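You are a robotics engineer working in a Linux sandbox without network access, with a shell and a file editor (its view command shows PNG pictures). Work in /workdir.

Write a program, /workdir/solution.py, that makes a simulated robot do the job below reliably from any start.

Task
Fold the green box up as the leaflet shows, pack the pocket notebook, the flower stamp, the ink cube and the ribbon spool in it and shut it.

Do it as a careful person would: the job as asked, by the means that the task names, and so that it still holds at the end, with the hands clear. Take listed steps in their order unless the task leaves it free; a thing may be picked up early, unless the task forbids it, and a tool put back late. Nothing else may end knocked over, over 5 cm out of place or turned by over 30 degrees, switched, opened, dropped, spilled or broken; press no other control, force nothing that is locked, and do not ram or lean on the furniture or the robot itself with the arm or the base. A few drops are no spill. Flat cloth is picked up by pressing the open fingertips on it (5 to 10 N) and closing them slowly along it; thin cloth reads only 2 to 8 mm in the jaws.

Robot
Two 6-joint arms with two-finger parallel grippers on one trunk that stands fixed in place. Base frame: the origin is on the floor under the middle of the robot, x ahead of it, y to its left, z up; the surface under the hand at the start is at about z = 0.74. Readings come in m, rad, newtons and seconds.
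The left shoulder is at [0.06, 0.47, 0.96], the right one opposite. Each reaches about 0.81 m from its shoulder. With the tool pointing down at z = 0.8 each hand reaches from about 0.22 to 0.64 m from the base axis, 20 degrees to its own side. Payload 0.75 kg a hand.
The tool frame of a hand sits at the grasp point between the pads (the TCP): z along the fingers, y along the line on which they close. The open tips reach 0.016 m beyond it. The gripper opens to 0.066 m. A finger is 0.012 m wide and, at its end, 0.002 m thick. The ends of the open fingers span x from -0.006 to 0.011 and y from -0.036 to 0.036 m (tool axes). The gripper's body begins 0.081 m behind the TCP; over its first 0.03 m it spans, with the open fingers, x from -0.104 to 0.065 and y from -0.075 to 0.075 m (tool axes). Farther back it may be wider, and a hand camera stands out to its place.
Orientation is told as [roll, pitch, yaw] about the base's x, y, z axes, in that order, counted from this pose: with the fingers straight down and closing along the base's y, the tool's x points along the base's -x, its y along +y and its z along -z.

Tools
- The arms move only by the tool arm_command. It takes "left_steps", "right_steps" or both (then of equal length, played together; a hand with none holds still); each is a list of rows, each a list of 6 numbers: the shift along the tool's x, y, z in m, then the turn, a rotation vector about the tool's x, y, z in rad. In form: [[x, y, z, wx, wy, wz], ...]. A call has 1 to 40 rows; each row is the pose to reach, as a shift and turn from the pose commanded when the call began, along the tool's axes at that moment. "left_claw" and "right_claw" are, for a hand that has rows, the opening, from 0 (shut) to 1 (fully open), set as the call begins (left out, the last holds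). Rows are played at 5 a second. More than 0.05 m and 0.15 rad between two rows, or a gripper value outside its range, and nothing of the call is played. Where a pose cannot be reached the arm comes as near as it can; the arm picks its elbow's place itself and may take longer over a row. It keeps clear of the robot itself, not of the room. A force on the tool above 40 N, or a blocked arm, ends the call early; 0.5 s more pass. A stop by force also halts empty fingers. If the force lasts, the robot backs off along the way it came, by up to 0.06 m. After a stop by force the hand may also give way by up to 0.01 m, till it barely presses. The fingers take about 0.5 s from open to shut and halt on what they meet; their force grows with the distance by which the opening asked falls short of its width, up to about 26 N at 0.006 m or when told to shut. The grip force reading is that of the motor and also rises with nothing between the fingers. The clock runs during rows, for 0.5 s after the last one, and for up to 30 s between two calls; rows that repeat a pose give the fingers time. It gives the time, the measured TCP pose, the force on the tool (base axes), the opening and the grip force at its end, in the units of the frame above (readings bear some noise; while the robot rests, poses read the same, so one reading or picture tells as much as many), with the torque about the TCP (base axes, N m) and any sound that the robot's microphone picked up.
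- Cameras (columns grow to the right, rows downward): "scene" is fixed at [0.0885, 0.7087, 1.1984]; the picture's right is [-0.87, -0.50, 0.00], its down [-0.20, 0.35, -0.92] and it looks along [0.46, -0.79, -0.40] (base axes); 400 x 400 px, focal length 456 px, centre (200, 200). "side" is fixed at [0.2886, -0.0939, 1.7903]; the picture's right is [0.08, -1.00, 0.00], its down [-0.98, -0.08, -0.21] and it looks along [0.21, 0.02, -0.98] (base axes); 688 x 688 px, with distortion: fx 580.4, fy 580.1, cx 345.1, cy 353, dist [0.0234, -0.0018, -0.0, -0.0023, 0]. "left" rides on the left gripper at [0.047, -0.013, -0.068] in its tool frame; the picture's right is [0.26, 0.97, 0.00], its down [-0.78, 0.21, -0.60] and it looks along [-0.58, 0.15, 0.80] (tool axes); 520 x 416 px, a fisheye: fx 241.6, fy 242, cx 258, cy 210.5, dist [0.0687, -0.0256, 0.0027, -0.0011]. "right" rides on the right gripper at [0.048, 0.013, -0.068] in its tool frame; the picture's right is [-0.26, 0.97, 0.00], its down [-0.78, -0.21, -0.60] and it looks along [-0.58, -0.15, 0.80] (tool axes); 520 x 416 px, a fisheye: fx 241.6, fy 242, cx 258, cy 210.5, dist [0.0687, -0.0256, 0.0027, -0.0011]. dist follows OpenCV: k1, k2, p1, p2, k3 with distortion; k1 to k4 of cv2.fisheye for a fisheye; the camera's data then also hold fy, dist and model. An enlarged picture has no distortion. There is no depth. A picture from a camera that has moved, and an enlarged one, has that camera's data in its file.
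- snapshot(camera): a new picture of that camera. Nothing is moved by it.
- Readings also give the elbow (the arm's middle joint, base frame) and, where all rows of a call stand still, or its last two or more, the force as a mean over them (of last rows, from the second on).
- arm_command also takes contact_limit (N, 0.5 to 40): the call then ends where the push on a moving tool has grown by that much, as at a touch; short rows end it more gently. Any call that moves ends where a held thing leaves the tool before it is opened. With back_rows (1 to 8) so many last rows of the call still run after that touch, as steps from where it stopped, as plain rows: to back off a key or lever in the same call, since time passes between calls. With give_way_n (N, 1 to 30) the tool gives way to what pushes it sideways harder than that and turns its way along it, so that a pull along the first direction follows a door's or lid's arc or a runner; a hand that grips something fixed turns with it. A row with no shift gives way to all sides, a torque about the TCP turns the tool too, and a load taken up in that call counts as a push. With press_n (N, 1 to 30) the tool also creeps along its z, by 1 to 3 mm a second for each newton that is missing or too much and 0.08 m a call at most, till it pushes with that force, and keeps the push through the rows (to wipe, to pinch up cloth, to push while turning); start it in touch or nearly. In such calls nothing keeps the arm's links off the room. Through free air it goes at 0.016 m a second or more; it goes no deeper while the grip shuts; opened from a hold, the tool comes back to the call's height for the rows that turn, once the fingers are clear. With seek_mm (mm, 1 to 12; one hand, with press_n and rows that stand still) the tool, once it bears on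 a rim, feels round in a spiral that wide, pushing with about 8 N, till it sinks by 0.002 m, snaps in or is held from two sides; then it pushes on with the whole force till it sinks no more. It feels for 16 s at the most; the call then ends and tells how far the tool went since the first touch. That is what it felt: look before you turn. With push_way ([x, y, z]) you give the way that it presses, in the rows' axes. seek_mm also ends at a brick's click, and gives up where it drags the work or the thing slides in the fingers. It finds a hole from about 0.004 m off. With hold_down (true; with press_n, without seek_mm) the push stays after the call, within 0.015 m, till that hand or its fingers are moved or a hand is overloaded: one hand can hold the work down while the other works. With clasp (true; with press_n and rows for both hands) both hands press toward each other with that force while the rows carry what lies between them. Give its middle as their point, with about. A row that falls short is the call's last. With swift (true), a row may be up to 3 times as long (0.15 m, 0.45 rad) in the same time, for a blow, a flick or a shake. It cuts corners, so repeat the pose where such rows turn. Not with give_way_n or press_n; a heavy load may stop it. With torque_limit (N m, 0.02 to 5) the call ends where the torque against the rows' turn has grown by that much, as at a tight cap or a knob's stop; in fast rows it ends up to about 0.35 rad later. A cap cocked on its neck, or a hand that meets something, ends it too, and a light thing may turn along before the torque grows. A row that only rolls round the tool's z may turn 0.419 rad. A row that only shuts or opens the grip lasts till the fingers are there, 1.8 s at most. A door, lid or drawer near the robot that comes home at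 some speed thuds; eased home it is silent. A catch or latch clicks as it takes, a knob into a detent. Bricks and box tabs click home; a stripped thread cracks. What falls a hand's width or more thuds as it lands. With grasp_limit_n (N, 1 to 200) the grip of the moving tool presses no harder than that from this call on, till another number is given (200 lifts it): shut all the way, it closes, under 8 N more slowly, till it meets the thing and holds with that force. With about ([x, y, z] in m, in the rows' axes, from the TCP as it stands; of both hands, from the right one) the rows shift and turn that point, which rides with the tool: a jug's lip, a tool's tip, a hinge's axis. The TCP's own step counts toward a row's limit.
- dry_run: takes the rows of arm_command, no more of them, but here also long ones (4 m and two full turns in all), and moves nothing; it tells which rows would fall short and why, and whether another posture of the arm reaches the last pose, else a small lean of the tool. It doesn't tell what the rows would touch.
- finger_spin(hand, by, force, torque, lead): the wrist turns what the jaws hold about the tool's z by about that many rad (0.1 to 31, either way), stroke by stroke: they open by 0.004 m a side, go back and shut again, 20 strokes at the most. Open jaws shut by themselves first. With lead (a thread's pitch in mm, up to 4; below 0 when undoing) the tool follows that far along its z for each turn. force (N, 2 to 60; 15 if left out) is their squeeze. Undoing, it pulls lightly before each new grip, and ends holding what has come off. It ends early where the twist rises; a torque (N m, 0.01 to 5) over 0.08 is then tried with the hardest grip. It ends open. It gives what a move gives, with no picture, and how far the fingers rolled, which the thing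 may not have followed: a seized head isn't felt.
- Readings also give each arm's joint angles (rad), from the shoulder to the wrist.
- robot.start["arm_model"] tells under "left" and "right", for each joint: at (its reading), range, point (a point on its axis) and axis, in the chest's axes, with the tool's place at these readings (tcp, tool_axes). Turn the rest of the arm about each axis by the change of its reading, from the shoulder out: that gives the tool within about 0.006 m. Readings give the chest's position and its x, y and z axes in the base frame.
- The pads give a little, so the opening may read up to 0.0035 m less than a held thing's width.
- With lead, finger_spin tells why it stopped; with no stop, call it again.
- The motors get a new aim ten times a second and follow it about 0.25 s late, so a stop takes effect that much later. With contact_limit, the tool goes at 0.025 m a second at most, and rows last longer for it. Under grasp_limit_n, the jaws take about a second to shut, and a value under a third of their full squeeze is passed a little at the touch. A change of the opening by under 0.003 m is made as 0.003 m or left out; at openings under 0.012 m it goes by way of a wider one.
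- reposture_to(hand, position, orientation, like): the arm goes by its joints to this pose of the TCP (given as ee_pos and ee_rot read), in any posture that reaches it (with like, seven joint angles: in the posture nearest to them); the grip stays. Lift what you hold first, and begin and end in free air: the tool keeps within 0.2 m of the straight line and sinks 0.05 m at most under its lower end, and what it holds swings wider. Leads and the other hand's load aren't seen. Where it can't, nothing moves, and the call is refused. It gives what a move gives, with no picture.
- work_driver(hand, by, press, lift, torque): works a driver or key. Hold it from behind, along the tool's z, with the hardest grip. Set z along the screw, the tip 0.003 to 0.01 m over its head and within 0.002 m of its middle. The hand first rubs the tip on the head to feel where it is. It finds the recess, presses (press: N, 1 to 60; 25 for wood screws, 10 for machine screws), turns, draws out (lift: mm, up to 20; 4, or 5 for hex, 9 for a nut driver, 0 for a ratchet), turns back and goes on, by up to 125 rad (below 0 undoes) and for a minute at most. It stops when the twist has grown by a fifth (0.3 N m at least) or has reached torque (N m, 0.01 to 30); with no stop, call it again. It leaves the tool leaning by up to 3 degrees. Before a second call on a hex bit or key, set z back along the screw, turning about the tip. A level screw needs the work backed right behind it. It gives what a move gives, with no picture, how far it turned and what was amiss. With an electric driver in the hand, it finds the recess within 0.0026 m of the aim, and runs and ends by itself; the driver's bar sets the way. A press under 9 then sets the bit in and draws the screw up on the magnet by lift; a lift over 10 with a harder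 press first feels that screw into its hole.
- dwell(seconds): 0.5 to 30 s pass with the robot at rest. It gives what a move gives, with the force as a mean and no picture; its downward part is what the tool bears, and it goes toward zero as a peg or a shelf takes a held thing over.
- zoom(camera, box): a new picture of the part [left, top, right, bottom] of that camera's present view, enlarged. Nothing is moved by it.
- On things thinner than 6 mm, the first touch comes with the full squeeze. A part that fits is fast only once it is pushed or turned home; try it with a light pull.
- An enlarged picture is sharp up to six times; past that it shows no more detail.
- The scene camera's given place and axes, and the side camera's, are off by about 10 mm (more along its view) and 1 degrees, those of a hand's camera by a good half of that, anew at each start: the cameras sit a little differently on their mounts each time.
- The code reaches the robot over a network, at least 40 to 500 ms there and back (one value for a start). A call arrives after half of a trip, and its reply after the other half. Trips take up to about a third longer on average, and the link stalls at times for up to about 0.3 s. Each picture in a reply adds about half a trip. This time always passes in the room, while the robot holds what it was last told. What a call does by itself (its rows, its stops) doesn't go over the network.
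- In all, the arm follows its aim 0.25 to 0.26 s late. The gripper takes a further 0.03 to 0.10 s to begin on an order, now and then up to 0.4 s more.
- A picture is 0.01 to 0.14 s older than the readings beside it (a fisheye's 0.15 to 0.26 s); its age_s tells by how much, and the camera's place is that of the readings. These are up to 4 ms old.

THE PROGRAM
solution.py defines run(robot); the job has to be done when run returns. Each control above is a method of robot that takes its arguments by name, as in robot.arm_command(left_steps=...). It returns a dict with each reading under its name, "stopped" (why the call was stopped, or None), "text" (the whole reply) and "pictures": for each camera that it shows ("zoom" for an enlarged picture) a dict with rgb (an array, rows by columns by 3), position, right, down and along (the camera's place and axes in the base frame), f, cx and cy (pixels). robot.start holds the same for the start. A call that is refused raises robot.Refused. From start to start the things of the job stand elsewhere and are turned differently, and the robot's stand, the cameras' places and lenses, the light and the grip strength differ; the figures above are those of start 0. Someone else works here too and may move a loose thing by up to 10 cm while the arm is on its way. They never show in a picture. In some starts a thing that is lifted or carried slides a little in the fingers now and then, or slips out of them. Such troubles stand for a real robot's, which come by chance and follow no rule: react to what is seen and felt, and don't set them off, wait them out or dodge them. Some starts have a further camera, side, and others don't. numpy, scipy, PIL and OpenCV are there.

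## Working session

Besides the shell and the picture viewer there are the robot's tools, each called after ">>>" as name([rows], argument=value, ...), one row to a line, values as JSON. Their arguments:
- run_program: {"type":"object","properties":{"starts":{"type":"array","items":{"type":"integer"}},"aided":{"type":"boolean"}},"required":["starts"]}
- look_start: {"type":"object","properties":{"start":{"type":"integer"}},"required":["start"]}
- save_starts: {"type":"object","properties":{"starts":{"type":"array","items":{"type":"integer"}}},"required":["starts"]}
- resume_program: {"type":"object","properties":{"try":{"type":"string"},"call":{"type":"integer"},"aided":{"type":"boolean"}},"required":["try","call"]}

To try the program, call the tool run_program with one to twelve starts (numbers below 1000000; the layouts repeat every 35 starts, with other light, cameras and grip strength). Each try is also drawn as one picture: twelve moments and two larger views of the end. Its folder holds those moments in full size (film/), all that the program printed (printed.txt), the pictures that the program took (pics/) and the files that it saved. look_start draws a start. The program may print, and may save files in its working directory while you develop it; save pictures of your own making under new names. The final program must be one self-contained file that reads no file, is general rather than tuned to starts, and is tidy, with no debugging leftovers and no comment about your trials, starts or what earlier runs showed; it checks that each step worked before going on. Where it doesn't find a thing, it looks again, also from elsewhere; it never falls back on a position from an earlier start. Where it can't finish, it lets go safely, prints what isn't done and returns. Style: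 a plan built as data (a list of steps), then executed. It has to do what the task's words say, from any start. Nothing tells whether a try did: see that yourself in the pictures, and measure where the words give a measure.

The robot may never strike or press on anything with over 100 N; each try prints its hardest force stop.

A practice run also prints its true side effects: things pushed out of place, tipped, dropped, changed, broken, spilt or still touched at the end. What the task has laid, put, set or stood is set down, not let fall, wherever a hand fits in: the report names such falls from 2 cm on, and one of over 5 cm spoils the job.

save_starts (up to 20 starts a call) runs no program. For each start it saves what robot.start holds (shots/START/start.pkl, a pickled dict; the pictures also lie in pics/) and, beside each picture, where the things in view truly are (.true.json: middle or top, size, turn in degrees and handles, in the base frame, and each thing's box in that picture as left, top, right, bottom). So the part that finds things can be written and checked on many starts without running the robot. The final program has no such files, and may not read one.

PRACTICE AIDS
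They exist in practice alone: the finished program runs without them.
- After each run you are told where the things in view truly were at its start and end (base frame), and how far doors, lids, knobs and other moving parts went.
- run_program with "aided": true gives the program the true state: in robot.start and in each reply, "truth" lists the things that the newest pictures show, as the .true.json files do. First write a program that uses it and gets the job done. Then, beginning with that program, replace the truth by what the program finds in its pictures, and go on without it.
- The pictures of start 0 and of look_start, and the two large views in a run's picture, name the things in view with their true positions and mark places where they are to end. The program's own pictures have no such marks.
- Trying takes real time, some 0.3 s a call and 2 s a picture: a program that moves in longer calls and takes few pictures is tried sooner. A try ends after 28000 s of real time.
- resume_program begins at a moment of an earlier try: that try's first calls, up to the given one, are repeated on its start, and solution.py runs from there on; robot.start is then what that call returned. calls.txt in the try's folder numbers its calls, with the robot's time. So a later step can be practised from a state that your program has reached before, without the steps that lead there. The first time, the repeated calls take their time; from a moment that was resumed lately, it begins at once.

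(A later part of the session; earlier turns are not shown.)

```bash
cd /workdir; cat src/d_plan.py src/e_watch.py
```

```text
# ---------------------------------------------------------------- choosing postures and paths

PLATFORM = Block("platform", np.eye(4), np.array([-500, -700, 0]), np.array([180, 700, 835]))
LEANS = (-25, -15, -8, 0, 8, 15, 25)
Choice = namedtuple("Choice", "score hand options postures")


def finger_shape():
    back = np.repeat(np.arange(0, 60, 1.0), 8)
    across_share, outer = np.resize(np.linspace(0, 1, 4), len(back)), np.resize([0] * 4 + [1] * 4, len(back))
    return np.stack([(1 - across_share) * (-4.75 - 0.35 * back) + across_share * (4.8 + 0.215 * back),
                     np.where(outer, 2.7 + 0.398 * back, 0.095 * back), -back], 1)


FINGER = finger_shape()
SHUT_FINGERS = np.r_[FINGER, FINGER * [1, -1, 1]]


def jaws(crease, along, lean, flip):
    """Poses whose jaws close across a crease: the inner fingertip out from and above it, the hand rolled inward."""
    def at(out, up, roll=0, width=0):
        return (crease @ shift(along, out, up) @ turn(0, roll) @ turn(1, lean)
                @ shift(-4.8 * np.sign(lean), width / 2, 0) @ turn(0, 180) @ turn(2, 180 * flip))
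    return at


def leaning(hand, place, lean, spin, bearing=0):
    """A downward pose at place whose fingers point away from the shoulder by lean."""
    d = place - hand.shoulder
    return pose(place) @ turn(2, np.degrees(np.arctan2(d[1], d[0])) + bearing) @ turn(1, -lean) @ DOWN @ turn(2, spin)


def touching(panel, name, along, out, axes, face=-1):
    """The pose in which shut fingers just touch a panel's outer face (or its inner one: face 1)."""
    T = pose(carry(panel, [along, out, 0]), axes[:3, :3])
    points = carry(inverse(panel) @ T, SHUT_FINGERS)
    over = (np.abs(points[:, 0]) < BREADTH[name] / 2) & (points[:, 1] < LENGTH[name])
    return pose(face * panel[:3, 2] * ((-face * points[over, 2]).max() + CARD / 2)) @ T


def block_gap(block, centres, radii):
    local = carry(inverse(block.frame), centres)
    return (np.linalg.norm(local - np.clip(local, block.low, block.high), axis=-1) - radii).min(-1)


def ball_gap(a, b):
    (pa, ra), (pb, rb) = a, b
    square = (pa * pa).sum(-1)[..., None] + (pb * pb).sum(-1)[..., None, :] - 2 * pa @ np.swapaxes(pb, -1, -2)
    return (np.sqrt(np.maximum(square, 0)) - ra[:, None] - rb).min(axis=(-1, -2))


class Planner(Rig):
    """Keeps the arms off the room, the work and each other."""

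    def __init__(self, robot):
        super().__init__(robot)
        self.table, self.box, self.leaflet, self.things = None, None, None, {}
        self.worst, self.ignored = 1.0, set()

    def obstacles(self, boxes=None):
        boxes = filter(None, [self.box]) if boxes is None else boxes
        return [PLATFORM, *filter(None, [self.leaflet]), *[block for box in boxes for block in box.blocks()],
                *[thing_block(name, place) for name, place in self.things.items() if name not in self.ignored]]

    def clearance(self, hand, q, width, touch=None, boxes=None, other=True):
        """The free room round the hand in each posture. The fingers may touch the table and what touch names."""
        centres, radii = hand.balls(q, width)
        fingers, body = (centres[..., :FINGERS, :], radii[:FINGERS]), (centres[..., FINGERS:, :], radii[FINGERS:])
        low = (centres, radii) if touch is None else body
        room = (low[0][..., 2] - low[1]).min(-1) - TABLE
        for block in self.obstacles(boxes):
            room = np.minimum(room, block_gap(block, *body) + 8 * (block.name in PANELS))
            if touch is None:
                room = np.minimum(room, block_gap(block, *fingers))
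            elif block.name not in touch:
                room = np.minimum(room, 2 * block_gap(block, *fingers) + 4 + 12 * (block.name in PANELS))
        if other:
            second = self.other(hand)
            room = np.minimum(room, ball_gap((centres, radii), second.balls(second.goal, second.width)))
        return room

    def choices(self, hands, path, width, touch, cost=None, boxes=None, stages=None, other=True, room=20, **options):
        """Rates path(hand, **options) for every mix of the options; the best comes first.

        All poses of the path are held against the boxes, or each against its own of the stages.
        """
        mixes = [dict(zip(options, values)) for values in itertools.product(*options.values())]
        found = []
        for hand in hands if mixes else ():
            q = hand.solve(np.array([path(hand, **mix) for mix in mixes]))
            margin = hand.margin(q)
            fit = np.flatnonzero(margin > 0)
            if not len(fit):
                continue
            if stages:
                rooms = np.min([self.clearance(hand, q[fit, k], width, touch, [box], other)
                                for k, box in enumerate(stages)], 0)
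            else:
                rooms = self.clearance(hand, q[fit], width, touch, boxes, other).min(-1)
            found += [Choice(min(margin[i] / 0.2, free / room, 1) - (cost(**mixes[i]) if cost else 0),
                             hand, mixes[i], q[i]) for i, free in zip(fit, rooms) if free > 0]
        if not found:
            raise Trouble("no posture reaches the work")
        return sorted(found, key=lambda choice: -choice.score)

    def choose(self, choices):
        self.worst = min(self.worst, choices[0].score)
        return choices[0]

    def route(self, hand, q, width):
        """A path by the joints to posture q, lifted as far as it has to be."""
        lift = np.array([0, -1, 0, 0, 1, 0])

        def above(posture, height):
            steps = posture + np.arange(0, 0.9, 0.02)[:, None] * lift
            steps = np.clip(steps, LOW + 0.03, HIGH - 0.03)
            return steps[np.argmin(np.abs(hand.at(steps)[:, 2, 3] - height))]

        def rows(*stops):
            return np.concatenate([np.linspace(a, b, int(np.abs((b - a) * [1.2, 1.2, 1, 1, 1, 0.7]).max() / 0.08) + 2)[1:]
                                   for a, b in zip(stops, stops[1:])])

        routes = [rows(hand.goal, q)]
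        for between, height in itertools.product(([], [self.rest(hand)]), (90, 130, 180, 240, 300)):
            routes.append(rows(hand.goal, *[above(p, TABLE + height) for p in (hand.goal, *between, q)], q))
        ends = self.clearance(hand, np.array([hand.goal, q]), width)
        lacks = []
        for postures in routes:
            gone = [np.linalg.norm(hand.at(postures)[:, :3, 3] - hand.at(end)[:3, 3], axis=1) for end in (hand.goal, q)]
            wanted = np.minimum(25, np.minimum(ends[0] + 0.15 * gone[0], ends[1] + 0.15 * gone[1]) - 2)
            room = self.clearance(hand, postures, width)
            lacks.append((wanted - room).max() if (room > np.minimum(3, wanted - 3)).all() else np.inf)
            if lacks[-1] <= 0:
                break
        if min(lacks) == np.inf:
            raise Trouble(f"no free way for the {hand.name} hand")
        return list(routes[np.argmin(lacks)])

    def travel(self, hand, T, width=None):
        q = hand.solve(T) if np.ndim(T) == 2 else T
        hand.trim = np.zeros(6)
        self.play({hand: self.route(hand, q, max(hand.width, width or 0))}, {hand: np.zeros(3)},
                  None if width is None else {hand: width})

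    @staticmethod
    def rest(hand):
        return np.array([-0.25, -0.25, 1.6, 0, 1.5, 0])

    def park(self, *hands):
        for hand in hands or self.hands:
            if np.abs(hand.goal - self.rest(hand)).max() > 0.02:
                self.travel(hand, self.rest(hand))
                self.anchor(hand)


# ---------------------------------------------------------------- looking

def gaze(hand, target, distance, lean, bearing=0, spin=0):
    """The pose from which the hand's camera has the target in the part of its picture that the fingers leave free."""
    sight = hand.mount[:3, 3] - TIP + distance * np.array([-sin(10), 0, cos(10)])
    return leaning(hand, target, lean, spin, bearing) @ pose(-sight)


def spread_out(choices, start, count):
    """So many postures that differ as much as they can, in a short round from start."""
    postures = np.array([choice.postures[0] for choice in choices])
    chosen = [postures[0]]
    while len(chosen) < min(count, len(postures)):
        gaps = np.linalg.norm((postures[:, None] - chosen) * [3, 3, 2, 1, 1.5, 0.5], axis=-1)
        chosen.append(postures[gaps.min(1).argmax()])
    while chosen:
        start = chosen.pop(int(np.abs(np.array(chosen) - start).max(1).argmin()))
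        yield start


class Watcher(Planner):
    """Finds out with the cameras where everything is."""

    def __init__(self, robot):
        super().__init__(robot)
        self.cameras = robot.start["pictures"]
        self.white, self.corrections, self.calibrated = {}, {}, False

    def correction(self, camera):
        """What leads from a camera's given pose to its true one."""
        if camera in self.corrections:
            return self.corrections[camera]
        hand = getattr(self, camera)
        return hand.camera(hand.read) @ inverse(hand.reading @ hand.given_mount)

    def picture(self, camera, points=None):
        """A new picture, enlarged on the points if there are any."""
        if points is None:
            return self.call("snapshot", camera=camera)["pictures"][camera]
        whole = self.cameras[camera]
        if camera in self.corrections:
            place = self.corrections[camera] @ camera_pose(whole)
        else:
            place = getattr(self, camera).camera(getattr(self, camera).read)
        size = np.array(whole["rgb"].shape[1::-1])
        spots = np.clip(View(whole, place, np.ones(3)).project(points), 0, size)
        half = size / 2 * np.clip((np.ptp(spots, axis=0) / size).max() + 0.06, 0.25, 1)
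        middle = np.clip((spots.min(0) + spots.max(0)) / 2, half, size - half)
        box = np.r_[middle - half, middle + half].round().astype(int).tolist()
        return self.call("zoom", camera=camera, box=box)["pictures"]["zoom"]

    def view(self, camera, points=None, picture=None):
        picture = picture or self.picture(camera, points)
        if self.white.get(camera) is None:
            self.white[camera] = table_colour(picture)
        white = np.array([1.13, 1.04, 0.83]) if self.white[camera] is None else self.white[camera]
        return View(picture, self.correction(camera) @ camera_pose(picture), white)

    def hand_view(self, hand):
        """A view from a hand, with the posture that its picture tells."""
        picture = self.picture(hand.name)
        return hand, hand.solve_as_read(camera_pose(picture) @ inverse(hand.given_mount)), self.view(hand.name, None, picture)

    def visit(self, hand, q):
        self.travel(hand, q, OPEN)
        self.wait(0.5)

    def lookout(self, hand, target, lean=25, distance=280):
        """Takes a hand to where its camera has a good view of the target."""
        def path(hand, far, slant, bearing):
            return [gaze(hand, target, far, slant, bearing)]

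        boxes = [self.box, self.box.folded({"back wall": 85, "lid": 5})][:1 + (self.box.angle["back wall"] > 20)]
        way = self.choices([hand], path, OPEN, None,
                           lambda far, slant, bearing: (far - distance) / 300 + abs(slant - lean) / 80 + abs(bearing) / 150,
                           boxes, room=45, far=distance + np.array([0, 50, 110]), slant=(0, 12, 25, 38, 50),
                           bearing=(-50, -25, 0, 25, 50))[0]
        self.visit(hand, way.postures[0])

    def find_blank(self, views):
        """Takes that guess at the blank's place whose edges the views bear out best."""
        guesses = [search([view], *blank_pattern(), shift(400, 0, TABLE + CARD / 2), (220, 380), 180, 10.0, 6.0)[0]
                   for view in views]
        counts = [sum(place_on_blank(copy.copy(view), Box(guess), 110, 12)[1] for view in views) for guess in guesses]
        if max(counts) < 220:
            raise Trouble("the flat box is not in view")
        self.box = Box(guesses[np.argmax(counts)])

    def calibrate(self, shots):
        """Fits the arms to pictures of the flat blank; returns those that agree."""
        fingers = [see_fingers(hand, [view for owner, _, view in shots if owner is hand]) for hand in self.hands]
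        for reach, swing in ((110, 12), (20, 0)):
            sightings, used = [], []
            for hand, q, view in shots:
                view.place = hand.camera(q)
                information, count = place_on_blank(view, self.box, reach, swing)
                if count > 60:
                    sightings.append((hand, q, inverse(self.box.place) @ view.place, whitening(information, (0.3, 0.001))))
                    used.append((hand, q, view))
            off = fit_arms(self.hands, self.box, sightings, fingers)
        for hand, q, view in shots:
            view.place = hand.camera(q)
        return [shot for shot, miss in zip(used, off) if miss < 2.5]

    def place_fixed_cameras(self):
        """Corrects the fixed cameras by the flat blank; those that show too little of it are left out."""
        corners, views = carry(self.box.place, blank_pattern(40)[0]), []
        for camera in list(self.corrections):
            view = self.view(camera, corners)
            given = view.place
            _, count = place_on_blank(view, self.box, 110, 12)
            if count > 110:
                self.corrections[camera] = view.place @ inverse(given) @ self.corrections[camera]
                views.append(self.view(camera))
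            else:
                del self.corrections[camera]
        return views

    def survey(self):
        """Finds the blank, the leaflet and the table, and learns how the arms and cameras truly lie."""
        self.calibrated, self.box = False, None
        self.corrections = {name: np.eye(4) for name in self.cameras if name not in ("left", "right")}
        for hand in self.hands:
            self.anchor(hand)
        for hand in self.hands:
            hand.offsets, hand.base, hand.mount = np.zeros(6), np.eye(4), hand.given_mount
            self.park(hand)
        fixed = [self.view(camera) for camera in self.corrections]
        for hand in self.hands:
            self.visit(hand, hand.solve(gaze(hand, np.array([390, -60 * hand.sign, TABLE]), 440, 10)))
        shots = [self.hand_view(hand) for hand in self.hands]
        self.find_blank(fixed + [view for *_, view in shots])
        self.calibrate(shots)
        for view in fixed:
            place_on_blank(view, self.box, 110, 12)
        self.leaflet = find_leaflet(fixed + [view for *_, view in shots])
        if self.leaflet is None:
            raise Trouble("the leaflet is not in view")

        def path(hand, along, far, lean, bearing, spin):
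            target = carry(self.box.place, [0, along, 0])
            return [gaze(hand, np.maximum(target, [300, -1e3, 0]), far, lean, bearing, spin)]

        for hand in self.hands:
            self.park(self.other(hand))
            ways = self.choices([hand], path, OPEN, None, room=70, along=(0, 130), far=(250, 330), lean=(0, 20, 40),
                                bearing=(-75, 0, 75), spin=range(0, 360, 45))
            for q in spread_out([way for way in ways if way.score > 0.8] or ways[:20], hand.goal, 9):
                self.visit(hand, q)
                shots.append(self.hand_view(hand))
        self.park()
        shots = self.calibrate(shots)
        if min(sum(owner is hand for owner, _, _ in shots) for hand in self.hands) < 7:
            raise Trouble("the pictures of the flat box do not agree")
        views = self.place_fixed_cameras() + [view for *_, view in shots]
        self.leaflet, self.table = find_leaflet(views) or self.leaflet, find_table(views)
        self.note_things(views, THINGS)
        self.calibrated = True

    def note_things(self, views, names, area=AREA, gap=2.5):
        """Takes each thing's place from the view that shows it best; returns the names of those not seen."""
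        missing = []
        for name in names:
            doubt, place = min((find_thing(view, name, self.table, area, gap) for view in views), key=lambda found: found[0])
            if doubt < 4.5:
                self.things[name] = place
            else:
                missing.append(name)
        return missing

    def seek(self, names):
        """Looks for things from one place after another till all are seen."""
        names = self.note_things([self.view(camera) for camera in self.corrections], names)
        spots = [self.things[name][:3, 3] for name in names if name in self.things] + [self.box.place[:3, 3]]
        for spot in spots + [np.array([x, y, TABLE]) for y in (330, -330, 0) for x in (360, 560)]:
            if not names:
                return
            hand = self.left if spot[1] > 0 else self.right
            self.park(self.other(hand))
            self.lookout(hand, spot, 5, 320)
            names = self.note_things([self.view(hand.name)], names)
        if names:
            raise Trouble(f"the {names[0]} is nowhere to be seen")

    def box_views(self, hands):
        corners = np.concatenate([carry(self.box.panel(name), OUTLINE[name]) for name in PANELS])
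        return [self.view(hand.name) for hand in hands] + [self.view(camera, corners) for camera in self.corrections]

    def look(self, names=(), hands=None):
        """Sees where the box is and how the named creases stand; the hands first go where they see them well."""
        hands = self.hands if hands is None else hands
        names = list(names)
        target = np.mean([carry(self.box.crease(name), [0, 0, 0]) for name in names or ["base"]], 0)
        for hand in sorted(hands, key=lambda hand: hand.at(hand.goal)[2, 3]):
            self.lookout(hand, 0.6 * target + 0.4 * carry(self.box.place, [0, 205 * any("lid" in n for n in names), 20]))
        views = self.box_views(hands)
        self.read_box(views, names)
        self.note_things(views, list(self.things))

    def read_box(self, views, names, reach=130):
        box = self.box
        find_place(views, box, reach, reach / 4)
        for _ in range(3):
            fit_box(views, box, dict.fromkeys(names, 10), (3, 1.5))
            for name in names + names[:-1]:
                find_angle(views, box, name, np.arange(-70 if "ear" in name else -2, 126, 2.0))
            tally = fit_box(views, box, dict.fromkeys(names, 6))
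            unexplained = [name for name in CREASED if tally[name][1] > 30 and tally[name][0] < 0.25 * tally[name][1]]
            if set(unexplained) <= set(names):
                break
            names = [name for name in CREASED if name in names + unexplained]
        fitting, expected = sum(tally.values())
        if fitting < 0.35 * expected + 20:
            raise Trouble("the box does not look as it should")

    def check_box(self, hand):
        """Makes sure, from where the hand is, that the box has not been moved."""
        views, box = self.box_views([hand]), copy.deepcopy(self.box)
        fitting, expected = sum(fit_box(views, box, {}, (2, 1.2, 0.7)).values())
        if fitting < 0.4 * expected - 10 or np.abs(apart(self.box.place, box.place) / np.repeat([5, 0.04], 3)).max() > 1:
            raise Trouble("the box has been moved")
```

```bash
cd /workdir; cat src/f_fold.py
```

```text
# ---------------------------------------------------------------- folding

CREASE_MOMENT = 1.28  # N mm for each mm of a yielding crease
KEPT = 0.6            # the share of a fold that the card keeps once it has been held there
DOUBLE_WALL = 11.5    # the most that the jaws read on the rolled front wall
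FRONT = ["front wall", "wall top", "inner wall", "left front ear", "right front ear", "base"]
HOLDING = {"base": [(x, y) for x in (-40, 0, 40) for y in (-55, 0, 55)],
           "lid": [(x, y) for x in (-45, -20, 20, 45) for y in (15, 45, 75)]}


def resting(T):
    """The pose lifted so that the lowest corner of the fingertips is where their middle was."""
    return raised(T, T[2, 3] - carry(T, SHUT_FINGERS)[:, 2].min())


class Folder(Watcher):
    """Folds the panels."""

    def __init__(self, robot):
        super().__init__(robot)
        self.aims, self.last_sense = {}, {}

    def approach(self, hand, T, width):
        self.travel(hand, T, width)
        self.anchor(hand)

    def press(self, hand, T, force):
        self.move(hand, T, step=2, push=-3 * Z)
        self.stay(hand, 3, push=-0.6 * force * Z)
        self.stay(hand, 3, push=-force * Z)

    def let_up(self, hand, height=75):
        self.ease(hand, hand.at(hand.goal), hold=2)
        self.move(hand, raised(hand.at(hand.goal), height), step=20)

    def with_holder(self, work, panel, spots, boxes):
        """Picks one of the ways to work, and lets the other hand press on a panel clear of it."""
        def path(hand, spot, lean, spin, bearing):
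            T = resting(leaning(hand, carry(self.box.pressed().panel(panel), [*spot, CARD / 2]), lean, spin, bearing))
            return [raised(T, 75), T]

        pairs = []
        for hand in {self.other(way.hand) for way in work}:
            ways = [way for way in work if way.hand is not hand][:30]
            with suppress(Trouble):
                holds = self.choices([hand], path, 0, [panel], lambda spot, lean, spin, bearing: 0.004 * lean, boxes,
                                     other=False, spot=spots, lean=(10, 20, 30, 40), spin=range(0, 360, 45),
                                     bearing=(-30, 0, 30))[:400]
                holder = hand.balls(np.array([hold.postures[1] for hold in holds])[:, None], 0)
                for way in ways:
                    if pairs and way.score + holds[0].score <= max(pair[0] for pair in pairs):
                        break
                    gaps = ball_gap(holder, way.hand.balls(way.postures, 14)).min(-1)
                    scores = way.score + np.array([hold.score for hold in holds]) + 2 * np.minimum(gaps / 25 - 1, 0)
                    i = np.argmax(np.where(gaps > 3, scores, -99))
                    if gaps[i] > 3:
                        pairs.append((scores[i], way, holds[i], gaps[i]))
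        if not pairs:
            raise Trouble("the two hands do not fit together at the box")
        _, way, hold, gap = max(pairs, key=lambda pair: pair[0])
        self.worst = min(self.worst, gap / 25)
        self.park(self.choose([way]).hand)
        above, down = path(self.choose([hold]).hand, **hold.options)
        self.approach(hold.hand, above, 0)
        self.check_box(hold.hand)
        self.move(hold.hand, raised(down, 5), step=20)
        self.settle(hold.hand, 2, 2)
        self.press(hold.hand, down, 16)
        return way

    def pinch(self, hand, grip, length, angle, dip):
        """Presses one fingertip down behind a crease, closes the other on the panel's edge and rolls it up."""
        def at(roll, width, up=CARD / 2):
            return grip(-7, up + 0.02 * max(roll, 0), roll, width)

        span = length * cos(angle)
        dip = -1 if angle > 4 else dip
        self.move(hand, at(dip, span + 12, 7), width=span + 12)
        self.settle(hand)
        self.press(hand, at(dip, span + 12), 21)
        inward = unit(grip(-1, 0)[:3, 3] - grip(0, 0)[:3, 3])
        self.stay(hand, 4, width=span - 10, grasp_limit_n=10, push=4 * inward - 21 * Z)
        held = np.clip(hand.width, span - 3, span + 7)
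        self.move(hand, *[at(roll, held - 0.05 * roll)
                          for roll in (*np.linspace(dip, 1, 7)[1:], 2, 3.5, 5, 6.5, 8, *range(10, 35, 2))])
        self.move(hand, at(46, held - 2.3), swing=2, push=2 * inward - 17 * Z, hold=10)
        self.ease(hand, at(46, held - 2.3, 4), hold=2)
        self.move(hand, at(46, held - 2.3, 18), at(40, held, 30), width=span + 15, step=8)

    def start_fold(self, name):
        """Brings a flat panel off the table; returns the hand and its way of gripping."""
        def path(hand, along, lean, flip):
            grip = jaws(self.box.pressed().crease(name), along, lean, flip)
            return [grip(-9, 80, 0, 58), *[grip(-9, 1.5, roll, 58) for roll in (-3, 20, 46)], grip(0, 32), grip(-14, 29, 26)]

        panels = [name, "inner wall"] if name == "wall top" else [name]
        length = LENGTH[name] + sum(LENGTH[n] - 2.8 for n in panels[1:])
        spots = full_height(name, (-30, -15, 0, 15, 30, 40)) if len(panels) == 1 else (-15, 0, 15)
        way = self.choose(self.choices(self.hands, path, 50, [*panels, PANELS[name].parent, "base"],
                                       lambda along, lean, flip: 0.012 * abs(lean) + 0.001 * abs(along), other=False,
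                                       along=spots, lean=LEANS, flip=(0, 1)))
        hand = way.hand
        if inset(self.table, carry(self.box.crease(name), [way.options["along"], length, 0])) < 12:
            raise Trouble(f"the {name} hangs over the table's edge")
        self.park(self.other(hand))
        self.approach(hand, way.postures[0], OPEN)
        self.check_box(hand)
        for dip in (-2.4, -3, -1.6, -3.6, None):
            angle = sum(self.box.angle[n] for n in panels)
            if angle > 15:
                return hand, way.options
            if dip is None:
                raise Trouble(f"the {name} does not come off the table")
            self.pinch(hand, jaws(self.box.pressed().crease(name), **way.options), length, max(angle, 0), dip)
            self.box.angle[panels[-1]] = 25
            self.move(hand, raised(path(hand, **way.options)[0], -10), width=OPEN, swing=7)
            self.read_box(self.box_views([hand]), panels[-1:], 30)

    def stand_up(self, name):
        """Gets a panel's edge off the table, closes the jaws on it, which stands it up, and leans it inward."""
        hand, options = self.start_fold(name)
        grip, length, angle = jaws(self.box.pressed().crease(name), **options), LENGTH[name], self.box.angle[name]
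        span, rise = length * cos(angle), length * sin(angle)
        height = min(length - rise + 2, length - 8)

        def at(lean):
            return grip(height * cos(lean), height * sin(lean), lean - 90)

        self.move(hand, grip(-6, 12, -2, span + 18), width=span + 18)
        self.move(hand, grip(-2, 2.5, -2, span + 10), step=5)
        self.settle(hand)
        self.stay(hand, 2, width=span + 10, push=-3 * Z)
        self.stay(hand, 4, width=0, grasp_limit_n=15)
        self.move(hand, *[grip((length - rise / sin(t) / 2) * cos(t), length * sin(t) - rise + 2)
                          for t in np.linspace(angle, 90, 12)], hold=2)
        self.move(hand, *map(at, np.linspace(90, 114, 4)), width=0, grasp_limit_n=200, push=-3 * Z, hold=25)
        self.ease(hand, *map(at, np.linspace(114, 88, 4)))
        self.move(hand, grip(-3, height, 0, 30), width=30, hold=2)
        self.box.angle[name] = 65
        self.move(hand, grip(-3, 85, 0, 30), step=20)

    def overfold(self, name, goal):
        """Which way and how far to push a panel for it to rest at goal, allowing for what the last push gave."""
        short, sense = goal - self.box.angle[name], self.last_sense.pop(name, 0)
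        if sense and abs(short) < 16:
            self.aims[name, sense] = min(self.aims[name, sense] + short * (1.4 if sense > 0 else 1), 168)
        sense = 1 if short > 0 else -1
        return sense, self.aims.setdefault((name, sense), goal / KEPT + 1 if sense > 0 else goal + 2)

    def sweep(self, name, goal, at, out, back, width, cost, **options):
        """Pushes a panel along the poses at(hand, angle, face) and holds it there, so that it comes to rest at goal."""
        crease, start = self.box.pressed().crease(name), self.box.angle[name]
        sense, over = self.overfold(name, goal)
        holder = "lid" if "lid" in name else "base"

        def path(hand, **mix):
            first = at(hand, start - 16 * sense, -sense, **mix)
            return [raised(first, 60), first, *[at(hand, angle, -sense, **mix) for angle in np.linspace(start, over, 4)[1:]]]

        ways = self.choices(self.hands, path, width(over), [name, PANELS[name].parent], cost, other=False, **options)
        way = self.with_holder(ways, holder, HOLDING[holder], [self.box, self.box.folded({name: over})])
        hand = way.hand

        def poses(angles):
            return [at(hand, angle, -sense, **way.options) for angle in angles]

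        self.approach(hand, way.postures[0], width(start - 16 * sense))
        self.move(hand, *poses([start - 16 * sense]), step=15)
        self.settle(hand, 2, 2)
        load = CREASE_MOMENT * BREADTH[name] / out * (sense > 0)
        angles = np.linspace(start, over, int(abs(over - start) / 6) + 2)
        for stretch in filter(len, [angles[angles < 0], *np.array_split(angles[angles >= 0], 4)]):
            normal = (crease @ turn(0, stretch[-1]))[:3, 2]
            self.move(hand, *poses(stretch), width=width(stretch[0]), swing=7, push=load * normal)
            if self.correct(hand, 0.5, normal) > 14:
                raise Trouble(f"the {name} is stuck")
        self.settle(hand, 4, 0.8, normal)
        self.wait(10)
        self.ease(hand, *poses(np.linspace(over, goal - sense * back, 10)), swing=7)
        self.box.angle[name], self.last_sense[name] = goal, sense
        self.let_up(hand, 60)
        self.let_up(self.other(hand))

    def lay_over(self, name, goal):
        """Over-folds a standing panel with the shut fingertips, or pushes it back if it leans in too far."""
        crease, out = self.box.pressed().crease(name), LENGTH[name] - 10

        def at(hand, angle, face, along, lean, spin):
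            return touching(crease @ turn(0, angle), name, along, out, leaning(hand, crease[:3, 3], lean, spin), face)

        self.sweep(name, goal, at, out, -28 if goal > self.box.angle[name] else 10, lambda angle: 0,
                   lambda along, lean, spin: 0.006 * lean + 0.002 * abs(along),
                   along=full_height(name, (-40, -20, 0, 20, 40)), lean=(0, 10, 20, 30), spin=range(0, 360, 45))
        self.box.angle.update({ear: min(self.box.angle[ear], -42) for ear in CARRIED[name][1:] if self.box.angle[ear] < 20})

    def turn_ear(self, name, goal):
        """Turns an ear in between the jaws, pushing low on it and down so that its side keeps its angle."""
        crease, out = self.box.crease(name), LENGTH[name] - 8

        def width(angle):
            return 36 if angle < 0 else 10

        def at(hand, angle, face, lean, flip):
            push = (crease @ turn(0, np.clip(angle, 0, 135)))[:3, 2]
            late = np.clip((angle - 70) / 70, 0, 1)
            down = unit(leaning(hand, crease[:3, 3], lean, 0)[:3, 2] + 0.2 * late * push)
            x = unit(np.cross(push, down))
            axes = np.stack([x, np.cross(down, x), down], 1)
            place = carry(crease @ turn(0, angle), [-(3 + 4 * late) * np.sign(crease[2, 0]), out, face * CARD / 2])
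            return pose(place - face * axes[:, 1] * width(angle) / 2, axes) @ turn(2, 180 * flip)

        self.sweep(name, goal, at, out, 4, width, lambda lean, flip: 0.02 * lean, lean=(0, 5, 10, 15, 20), flip=(0, 1))

    def lift_front(self):
        self.let_up(self.start_fold("wall top")[0], 20)

    def front_point(self, name, out, wall, top=0, inner=0):
        """A point on the outer face of a front panel, out from and above the front crease."""
        box = self.box.folded({"front wall": wall, "wall top": top, "inner wall": inner})
        return carry(inverse(box.crease("front wall")) @ box.panel(name), [0, out, -CARD / 2])[1:]

    def front_way(self, keys, spots, lean=LEANS, flip=(0, 1)):
        def path(hand, **mix):
            return [T for stretch in keys(**mix) for T, _ in (stretch[0], stretch[-1])]

        ways = self.choices(self.hands, path, 40, FRONT, lambda lean, flip: 0.008 * abs(lean), other=False, lean=lean, flip=flip)
        way = self.with_holder(ways, "base", [(x, y) for x in spots for y in (45, 62)], [self.box])
        return way.hand, keys(**way.options)

    def outer_finger(self, lean, flip, along=0):
        grip = jaws(self.box.crease("front wall"), along, lean, flip)
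        return lambda point, roll, width: (grip(*(point - width * np.array([cos(roll), sin(roll)])), roll, width), width)

    def raise_front(self):
        """Lifts the front wall with the outer finger and bends its upper part in over the ears."""
        top, inner = self.box.angle["wall top"] + 9, self.box.angle["inner wall"] + 18

        def keys(lean, flip):
            at = self.outer_finger(lean, flip)
            under = [at(np.array(point), -45, 50) for point in ((112, 70), (112, 6), (112, 3), (92, 3))]
            rise = [at(self.front_point("inner wall", 36, wall, top, inner), -45, 50) for wall in np.linspace(0, 90, 12)]
            over = [at(self.front_point("inner wall", 34, wall, 18, bend), -45 + 0.3 * (bend - inner), 50)
                    for wall, bend in zip((89, 84, 79, 76, 75, 75, 75, 75), np.linspace(inner, 104, 8))]
            return under, rise[:4], rise[4:8], rise[8:], over[:4], over[4:]

        hand, (under, *stretches) = self.front_way(keys, (-30, 0, 30))
        under = [T for T, _ in under]
        self.approach(hand, under[0], 50)
        self.move(hand, under[1], step=15)
        self.settle(hand)
        self.move(hand, *under[2:], step=5)
        for stretch in stretches:
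            self.move(hand, *[T for T, _ in stretch])
            self.correct(hand)
        self.settle(hand)
        self.wait(10)
        self.ease(hand, *[T for T, _ in stretches[-1][::-1]], raised(stretches[-2][0][0], 15))
        self.move(hand, hand.at(hand.goal) @ shift(0, 0, -45), step=15)
        self.box.angle.update({"front wall": 50, "wall top": 7, "inner wall": 60})
        self.let_up(self.other(hand))

    def roll_front(self):
        """Backs the front wall near one end with one finger, rolls the inner wall down with the other and locks it."""
        wall, end = self.box.angle["front wall"], -self.box.side()

        def keys(lean, flip):
            at = self.outer_finger(lean, flip, 45 * end)
            first = self.front_point("front wall", 38, wall - 10)
            come = [at(first + back, -45, OPEN) for back in (45, 0)]
            rise = [at(self.front_point("front wall", 38 - 4 * share, wall + share * (90 - wall)), -45 - 17 * share, OPEN)
                    for share in np.linspace(0, 1, 6)]
            down = [at(self.front_point("front wall", 30, 90), -56, width) for width in (66, 60, 54)]
            for way, top, height in ((160, 8, 30), (180, 12, 30), (200, 16, 29), (215, 18, 27), (230, 18, 24),
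                                     (245, 25, 21), (255, 50, 19)):
                back = self.front_point("front wall", height, 90)
                span = back - self.front_point("inner wall", 33, 90, top, way - 90 - top)
                down.append(at(back, np.degrees(np.arctan2(span[1], span[0])), np.hypot(*span)))
            return come, rise, down + [at(self.front_point("front wall", 19, 90), 0, 9)]

        hand, (come, rise, down) = self.front_way(keys, [-36 * end], lean=[15 * end], flip=[int(end > 0)])
        inward = -self.box.crease("front wall")[:3, 1]
        self.approach(hand, come[0][0], OPEN)
        self.move(hand, come[1][0])
        self.settle(hand)
        self.move(hand, *[T for T, _ in rise], push=7 * inward, hold=2)
        self.box.angle["front wall"], self.clicks = 90, 0
        for (T, _), (_, width) in zip(down[1:], down):
            self.move(hand, T, width=width, step=4, swing=3, hold=1, grasp_limit_n=200,
                      push=(2 + 5 * np.clip(width / 20 - 1, 0, 1)) * inward - 6 * (width < 46) * Z)
        self.stay(hand, 7, width=0, push=-12 * Z)
        self.seat_inner_wall(hand, down[-1][0])
        self.box.angle.update({"wall top": 76, "inner wall": 104, "left front ear": 90, "right front ear": 90})
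        self.let_up(self.other(hand))
        self.lock_front(hand, end)

    def seat_inner_wall(self, hand, clamped):
        """Where the tabs catch on the floor, rolls the shut jaws outward, so that the inner one draws them up."""
        axis = self.box.crease("front wall")[:3, 0]
        for roll in (-6, -12, -18, -24, 0):
            if roll and self.gripping(hand, 5, DOUBLE_WALL):
                continue
            rolled = pose(clamped[:3, 3], Rotation.from_rotvec(np.radians(roll) * axis).as_matrix() @ clamped[:3, :3])
            self.move(hand, rolled, push=(5 if roll else -12) * Z, hold=3)
        self.wait(4)
        if not self.gripping(hand, 5, DOUBLE_WALL + 1):
            raise Trouble("the inner wall does not come down")

    def lock_front(self, clamp, end):
        """Presses on the clamped wall's top with the flank of the other hand's finger till the tabs click home."""
        self.stay(clamp, 6, width=0, grasp_limit_n=7, push=-4 * Z)
        hand, crease = self.other(clamp), self.box.crease("front wall")
        crease = crease @ shift(0, (inverse(crease) @ clamp.at())[1, 3], 0)

        def path(hand, along, lean, swing, flip):
            T = crease @ shift(along, 2.8, 49.5) @ turn(2, swing) @ turn(0, lean) @ turn(0, 180) @ turn(2, 180 * flip)
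            return [raised(T, 60), T]

        way = self.choose(self.choices([hand], path, 0, FRONT, lambda along, lean, swing, flip: 0.02 * (65 - lean), room=12,
                                       along=-end * np.array([25, 35, 45]), lean=(60, 65), swing=(-10, 0, 10), flip=(0, 1)))
        above, down = path(hand, **way.options)
        self.approach(hand, above, 0)
        self.move(hand, raised(down, 12))
        self.settle(hand)
        self.move(hand, down, step=2, push=-3 * Z)
        for force in (10, 18, 25, 29, 31, 33):
            self.stay(hand, 4, push=-force * Z)
            if self.clicks >= 2 and force > 26 or np.linalg.norm(hand.force) > 33:
                break
        self.wait(3)
        self.stay(clamp, 3, width=0, grasp_limit_n=200, push=-8 * Z)
        self.ease(hand, down, hold=2)
        self.move(hand, down @ shift(0, 0, -22), raised(down @ shift(0, 0, -22), 50), step=8)
        self.ease(clamp, clamp.at(clamp.goal), width=24, hold=3)
        self.let_up(clamp)
```

```bash
cd /workdir; cat src/g_lid.py src/i_run.py
```

```text
# ---------------------------------------------------------------- the lid

Hold = namedtuple("Hold", "hand wall above down")
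WALLS, LID, WINGS = ["front wall", "left side", "right side"], ["back wall", "lid"], ["left lid wing", "right lid wing"]


class Closer(Folder):
    """Raises and shuts the lid."""

    def lid_hands(self):
        """The hand on the side of the lid and the other one."""
        return self.hands[::self.box.side()]

    def lid_ways(self, hand, boxes, name, out, first=None):
        """The ways to push the lid through the states of the boxes, with the fingertips so far out on a panel."""
        def path(hand, along, lean, swing, spin):
            axes = self.box.place @ turn(2, swing) @ turn(0, -lean) @ DOWN @ turn(2, spin)
            return ([pose(carry(self.box.place, [along, *first]), axes[:3, :3])] if first else []) + [
                touching(box.panel(name), name, along, out, axes) for box in boxes]

        return self.choices([hand], path, 0, ["lid", "lid flap"],
                            lambda along, lean, swing, spin: 0.005 * abs(swing) + 0.004 * abs(along),
                            stages=boxes[:1] * bool(first) + boxes, other=False, room=15,
                            along=(-25, 0, 25), lean=(40, 48), swing=range(-45, 46, 15), spin=range(0, 360, 45))

    def wall_hold(self, hand, boxes, walls, clear_of):
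        """The best way for a hand to clamp one of the standing walls, clear of the other hand's postures."""
        def path(hand, wall, along, lean, flip):
            T = jaws(self.box.crease(wall), along, lean, flip)(-3 * (wall in FRONT), 28)
            return [T @ shift(0, 0, -55), T]

        found = []
        for name in walls:
            with suppress(Trouble):
                found += self.choices([hand], path, 24, FRONT if name in FRONT else [name],
                                      lambda wall, along, lean, flip: 0.005 * abs(lean) + 0.001 * abs(along), boxes,
                                      other=False, room=15, wall=[name], along=range(-60, 61, 10),
                                      lean=(-50, -40, -30, -15, 0, 15, 30, 40, 50), flip=(0, 1))
        others = self.other(hand).balls(clear_of, 0)
        gaps = [ball_gap(hand.balls(hold.postures[:, None], 24), others).min() for hold in found]
        found = [hold._replace(score=min(hold.score, gap / 20)) for hold, gap in zip(found, gaps) if gap > 3]
        if not found:
            raise Trouble("no hand can hold the box")
        hold = self.choose(sorted(found, key=lambda hold: -hold.score))
        return Hold(hand, hold.options["wall"], *hand.at(hold.postures))

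    def take_hold(self, hold):
        """Clamps a wall; the front wall only lightly, since a hard grip eases its tabs out."""
        self.park(self.other(hold.hand))
        self.approach(hold.hand, hold.above, 24)
        self.check_box(hold.hand)
        self.move(hold.hand, hold.down)
        self.settle(hold.hand)
        self.stay(hold.hand, 6, width=0, grasp_limit_n=11 if hold.wall in FRONT else 200)
        if not self.gripping(hold.hand, 0.8, 13):
            raise Trouble("the jaws missed the wall")

    def drop_hold(self, hold):
        self.ease(hold.hand, hold.down, width=24, hold=2, grasp_limit_n=200)
        self.move(hold.hand, hold.above)

    @staticmethod
    def gripping(hand, low, high):
        return low < hand.width < high

    def raise_back(self):
        """Lifts the box by its front wall to get under the lid, then pushes the back wall and the lid up."""
        hand, holder = self.lid_hands()
        folds = [(12, 3), (20, 6), (30, 10), (45, 15), (60, 15), (75, 15), (90, 15)]
        boxes = [self.box.folded({"back wall": wall, "lid": lid}) for wall, lid in folds]
        last = "lid" if self.box.angle["lid flap"] > 45 else "lid flap"
        way = self.choose(self.lid_ways(hand, boxes, last, LENGTH[last] - 23, (CREASE[last][1, 3] + LENGTH[last] - 16, 18)))
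        hold = self.wall_hold(holder, boxes[-1:], ["front wall"], way.postures)
        under, *sweep = hand.at(way.postures)
        behind = pose(50 * self.box.place[:3, 1])
        self.take_hold(hold)
        self.move(holder, raised(hold.down, 75))
        self.approach(hand, raised(behind @ under, 90), 0)
        self.move(hand, behind @ under, under)
        self.move_both({holder: [hold.down], hand: [sweep[0]]}, {holder: -5 * Z}, step=6)
        self.move(hand, *sweep[1:])
        self.wait(10)
        self.move(hand, *sweep[-2:2:-1], behind @ sweep[3])
        self.box.angle.update({"back wall": 43, "lid": 2})
        self.drop_hold(hold)

    def lay_back(self):
        """Presses the raised lid back on the table, where its wings and flap can be folded."""
        hand, holder = self.lid_hands()
        boxes = [self.box.folded({name: share * self.box.angle[name] for name in LID}) for share in np.linspace(1, 0, 6)]

        def path(hand, along, lean, spin):
            axes = leaning(hand, carry(self.box.place, [along, 200, 0]), lean, spin)
            poses = [touching(box.panel("lid"), "lid", along, 70, axes, 1) for box in boxes]
            return [raised(poses[0], 50), *poses]

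        way = self.choose(self.choices([hand], path, 0, LID, lambda along, lean, spin: 0.01 * abs(lean) + 0.003 * abs(along),
                                       stages=boxes[:1] + boxes, other=False, room=15,
                                       along=(-25, 0, 25), lean=(-10, 0, 10, 20), spin=range(0, 360, 45)))
        hold = self.wall_hold(holder, boxes[:1], ["front wall"], way.postures)
        above, *down = hand.at(way.postures)
        self.take_hold(hold)
        self.stay(holder, 2, push=-6 * Z)
        self.approach(hand, above, 0)
        self.move(hand, *down, step=8)
        self.press(hand, down[-1], 8)
        self.wait(10)
        self.box.angle.update(boxes[-1].angle)
        self.let_up(hand)
        self.drop_hold(hold)

    def lid_at(self, hand, angle):
        """The pose straight below the hand in which it holds the lid at an angle."""
        T = hand.at(hand.goal)
        panel = self.box.folded({"back wall": 90, "lid": angle}).panel("lid")
        fingers = carry(inverse(panel) @ T, SHUT_FINGERS)
        return raised(T, (-CARD / 2 - fingers[fingers[:, 1] < LENGTH["lid"], 2].max()) / panel[2, 2])

    def lower_lid(self, hand, angle, force):
        """Takes the lid down in short stretches and makes sure that it follows."""
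        start = self.box.angle["lid"]
        hand.trim = np.zeros(6)
        for self.box.angle["lid"] in np.linspace(start, angle, int(abs(angle - start) / 6) + 2)[1:]:
            self.move(hand, self.lid_at(hand, self.box.angle["lid"]), step=4, push=-force * Z)
            if self.miss(hand)[2] < -13:
                raise Trouble("the lid catches on a wall")
        self.keep_still(hand)

    def tuck_flap(self, hand, holder):
        """Pushes the flap in past the front wall while the lid comes down on it."""
        lid = self.box.angle["lid"]
        boxes = [self.box.folded({"lid": lid + more, "lid flap": 90}) for more in (0, 8)]

        def flap_end(box):
            return carry(inverse(box.place) @ box.panel("lid flap"), [0, LENGTH["lid flap"], -CARD / 2])

        height = flap_end(boxes[0])[2] + 13

        def path(hand, lean, swing, spin):
            axes = self.box.place @ turn(2, swing) @ turn(0, lean) @ DOWN @ turn(2, spin)
            return [pose(carry(self.box.place, [0, y, height + up]), axes[:3, :3])
                    for y, up in ((-125, 22), (-98, 0), (-71, 0), (-69, -12))]

        way = self.choose(self.choices([holder], path, 0, [*FRONT, "lid", "lid flap"],
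                                       lambda lean, swing, spin: 0.005 * abs(swing), room=15, lean=(50, 60),
                                       swing=(-40, -20, 0, 20, 40), spin=range(0, 360, 45)))
        away, before, pushed, low = holder.at(way.postures)
        inward = self.box.place[:3, 1]
        self.approach(holder, away, 0)
        self.move(holder, before)
        self.settle(holder)
        self.move(holder, pushed, step=3, push=4 * inward)
        self.settle(holder)
        self.move_both({hand: [self.lid_at(hand, lid + 8)], holder: [low]}, {hand: -2 * Z}, step=2, hold=2)
        self.ease(holder, before, away)

    def shut_lid(self):
        """Swings the lid over while the other hand holds the box, tucks the flap in and presses the lid home."""
        hand, holder = self.lid_hands()
        wall, lid = self.box.angle["back wall"], self.box.angle["lid"]
        end = max(48, lid + 12)
        folds = [(wall - 12, lid), (wall, lid), ((wall + 90) / 2, lid + 5), (90, lid + 10), (90, (lid + 10 + end) / 2), (90, end)]
        boxes = [self.box.folded({"back wall": wall, "lid": lid}) for wall, lid in folds]
        way = self.choose(self.lid_ways(hand, boxes, "lid", 115))
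        hold = self.wall_hold(holder, boxes[-1:], WALLS, way.postures)
        sweep = hand.at(way.postures)
        self.take_hold(hold)
        self.stay(holder, 2, push=-6 * Z)
        self.approach(hand, sweep[0], 0)
        self.move(hand, *sweep[1:])
        self.keep_still(hand)
        self.box.angle.update(boxes[-1].angle)
        self.drop_hold(hold)
        self.park(holder)
        self.lower_lid(hand, 70, 1.5)
        self.look(["lid", "lid flap"], [holder])
        self.tuck_flap(hand, holder)
        self.box.angle.update({"lid": 80, "lid flap": 100})
        self.park(holder)
        self.lower_lid(hand, 90, 6)
        self.press(hand, self.lid_at(hand, 90), 16)
        self.wait(10)
        self.box.angle.update({"lid": 90, "lid flap": 90})
        self.let_up(hand, 100)
        self.wait(10)


# ---------------------------------------------------------------- the plan

Step = namedtuple("Step", "title action arguments watch done")
FAIR, GOOD, TRIES = 0.35, 0.55, 5


def stands(name, low, high=180):
    return lambda work: low <= work.box.angle[name] <= high


def locked(work):
    angle = work.box.angle
    return 83 <= angle["front wall"] <= 97 and angle["wall top"] + angle["inner wall"] > 165


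def shut(work):
    angle = work.box.angle
    return angle["back wall"] + angle["lid"] > 174 and angle["lid"] > 82


def crease_steps(name, goal, low, high):
    return [Step(f"lift the {name}", "stand_up", [name], [name], stands(name, 45)),
            Step(f"fold the {name}", "lay_over", [name, goal], CARRIED[name], stands(name, low, high))]


def ear_step(side, end, goal, high):
    name = f"{side} {end} ear"
    return Step(f"turn in the {name}", "turn_ear", [name, goal], [f"{side} side", name], stands(name, 72, high))


FRONT_WALLS = FRONT[:3]
PLAN = [
    Step("find the box and the things", "survey", [], None, lambda work: work.calibrated),
    Step("slide the blank to the middle", "centre", [], None, lambda work: work.near(next(work.stations()))),
    *crease_steps("left side", 94, 88, 101),
    *crease_steps("right side", 94, 88, 101),
    *[ear_step(side, end, goal, high) for end, goal, high in (("front", 85, 97), ("back", 87, 100)) for side in ("left", "right")],
    Step("lift the front wall", "lift_front", [], FRONT_WALLS,
         lambda work: sum(work.box.angle[name] for name in FRONT_WALLS) > 15),
    Step("raise the front wall", "raise_front", [], FRONT_WALLS, stands("front wall", 35)),
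    Step("lock the inner wall", "roll_front", [], FRONT_WALLS, locked),
    Step("fold the back wall up", "raise_back", [], LID, stands("back wall", 28)),
    Step("lay the lid back on the table", "lay_back", [], LID, lambda work: sum(map(work.box.angle.get, LID)) < 8),
    *crease_steps("left lid wing", 93, 90.5, 98),
    *crease_steps("right lid wing", 93, 90.5, 98),
    *crease_steps("lid flap", 82, 76, 86),
    Step("raise the lid again", "raise_back", [], LID, stands("back wall", 28)),
    *[Step(f"pack the {name}", "pack", [name], [], lambda work, name=name: work.in_box(name)) for name in THINGS],
    Step("shut the lid", "shut_lid", [], LID, shut),
]


class Rehearsal(Packer):
    """Goes through a step in thought, to learn how well it fits and which things lie in its way."""

    def __init__(self, work, ignored=()):
        vars(self).update(copy.deepcopy({name: value for name, value in vars(work).items() if name not in ("robot", "cameras")}))
        self.worst, self.ignored, self.brushed = 1.0, set(ignored), set()
        for hand in self.hands:
            hand.goal = hand.read = self.rest(hand)

    def rate(self, action, arguments):
        try:
            getattr(self, action)(*arguments)
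        except Trouble:
            self.worst = -1.0
        return self

    def assume(self, place):
        """Takes the box, with what is in it, to be at a place."""
        motion = place @ inverse(self.box.place)
        self.things.update({name: motion @ self.things[name] for name in filter(self.in_box, self.things)})
        self.box.place = place
        self.brush_past([self.box], self.ignored)

    def play(self, postures, pushes=None, widths=None, **options):
        for hand, q in postures.items():
            balls = hand.balls(np.array(q), max(hand.width, (widths or {}).get(hand, 0)))
            self.brushed |= {name for name in self.ignored if block_gap(thing_block(name, self.things[name]), *balls).min() < 12}
            hand.goal = hand.read = q[-1]
            hand.width = (widths or {}).get(hand, hand.width)

    def in_the_way(self, name):
        self.brushed.add(name)

    def skip(self, *arguments, **options):
        return 0

    call = anchor = look = read_box = box_views = check_box = see_thing = skip

    @staticmethod
    def gripping(hand, low, high):
        return True


class Worker(Packer):
    """Carries the plan out."""

    def stations(self):
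        """Places for the box on the table and clear of the leaflet; the handiest come first."""
        side = self.box.side()
        spots = itertools.product(range(335, 490, 25), range(-140, 50, 30), (0, -12, 12))
        for x, y, yaw in sorted(spots, key=lambda s: abs(s[0] - 412) / 15 + abs(s[1] + 78) / 25 + abs(s[2]) / 5):
            place = shift(x, side * y, self.box.place[2, 3]) @ turn(2, 90 + side * (yaw - 90))
            if inset(self.table, carry(place, OUTLINE["base"])).min() > 5 and self.leaflet_gap(self.box.moved(place)) > 25:
                yield place

    def near(self, place):
        return np.abs(apart(self.box.place, place) / np.repeat([15, 0.09], 3)).max() < 1

    def loose(self):
        return [name for name in self.things if not self.in_box(name)]

    def clear(self, names):
        for name in sorted(names, key=lambda name: -abs(self.things[name][1, 3])):
            self.put_aside(name)

    def bring(self, place):
        """Slides the box to a place, after putting aside what lies in its way."""
        self.clear(Rehearsal(self, self.loose()).rate("slide", [place]).brushed)
        self.slide(place)
        self.look()

    def centre(self):
        self.seek([name for name in THINGS if name not in self.things])
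        self.bring(next(self.stations()))

    def make_room(self, step):
        """Moves the box and the loose things, if need be, till the hands fit well for a step."""
        for _ in range(3):
            best = Rehearsal(self).rate(step.action, step.arguments)
            if best.worst >= FAIR:
                return
            best, others = (best.worst + 0.1, None, ()), set(self.loose()) - set(step.arguments)
            for place in [None, *itertools.islice(self.stations(), 80)]:
                trial = Rehearsal(self, others)
                if place is not None:
                    trial.assume(place)
                trial.rate(step.action, step.arguments)
                if trial.worst > best[0] and (place is None or Rehearsal(self, self.loose()).rate("slide", [place]).worst > -1):
                    best = trial.worst, place, trial.brushed
                if best[0] >= GOOD:
                    break
            _, place, names = best
            if place is None and not names:
                return
            self.clear(names)
            if place is not None:
                self.bring(place)

    def let_go(self):
        """Sets down what is held, opens the jaws and draws the hands back from the work."""
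        for hand in sorted(self.hands, key=lambda hand: np.linalg.norm(hand.push)):
            hand.reset(hand.read, hand.sent)
            if hand.load and hand.width > 20:
                with suppress(Trouble):
                    self.move(hand, raised(hand.at(), TABLE + GRIP_HEIGHT - hand.at()[2, 3]), step=5, contact_limit=8)
            hand.load = None
            for step in (np.eye(4), shift(0, 0, -45)) if hand.at()[2, 3] < TABLE + 190 else ():
                with suppress(Trouble):
                    self.move(hand, hand.at(hand.goal) @ step, width=min(hand.width + 7 * (hand.width > 1), OPEN), hold=2,
                              grasp_limit_n=200)
            with suppress(Trouble):
                self.anchor(hand)
        self.park()

    def perform(self, step):
        """Tries a step till it is done; tells whether it is."""
        troubled = False
        for tries_left in range(TRIES, -1, -1):
            try:
                if troubled:
                    self.let_go()
                    if self.calibrated:
                        self.look(step.watch or [])
                        self.seek([name for name in THINGS if name not in self.things])
                troubled = False
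                if step.done(self) or not tries_left:
                    break
                if step.watch is not None:
                    self.make_room(step)
                getattr(self, step.action)(*step.arguments)
                if step.watch is not None:
                    self.look(step.watch)
            except Trouble as trouble:
                print(f"While trying to {step.title}: {trouble}.")
                troubled = True
        return not troubled and step.done(self)


def run(robot):
    work = Worker(robot)
    undone = list(itertools.dropwhile(work.perform, PLAN))
    with suppress(Trouble):
        work.let_go()
    print("Not done: " + ", ".join(step.title for step in undone) if undone else "The box is folded, packed and shut.")
```

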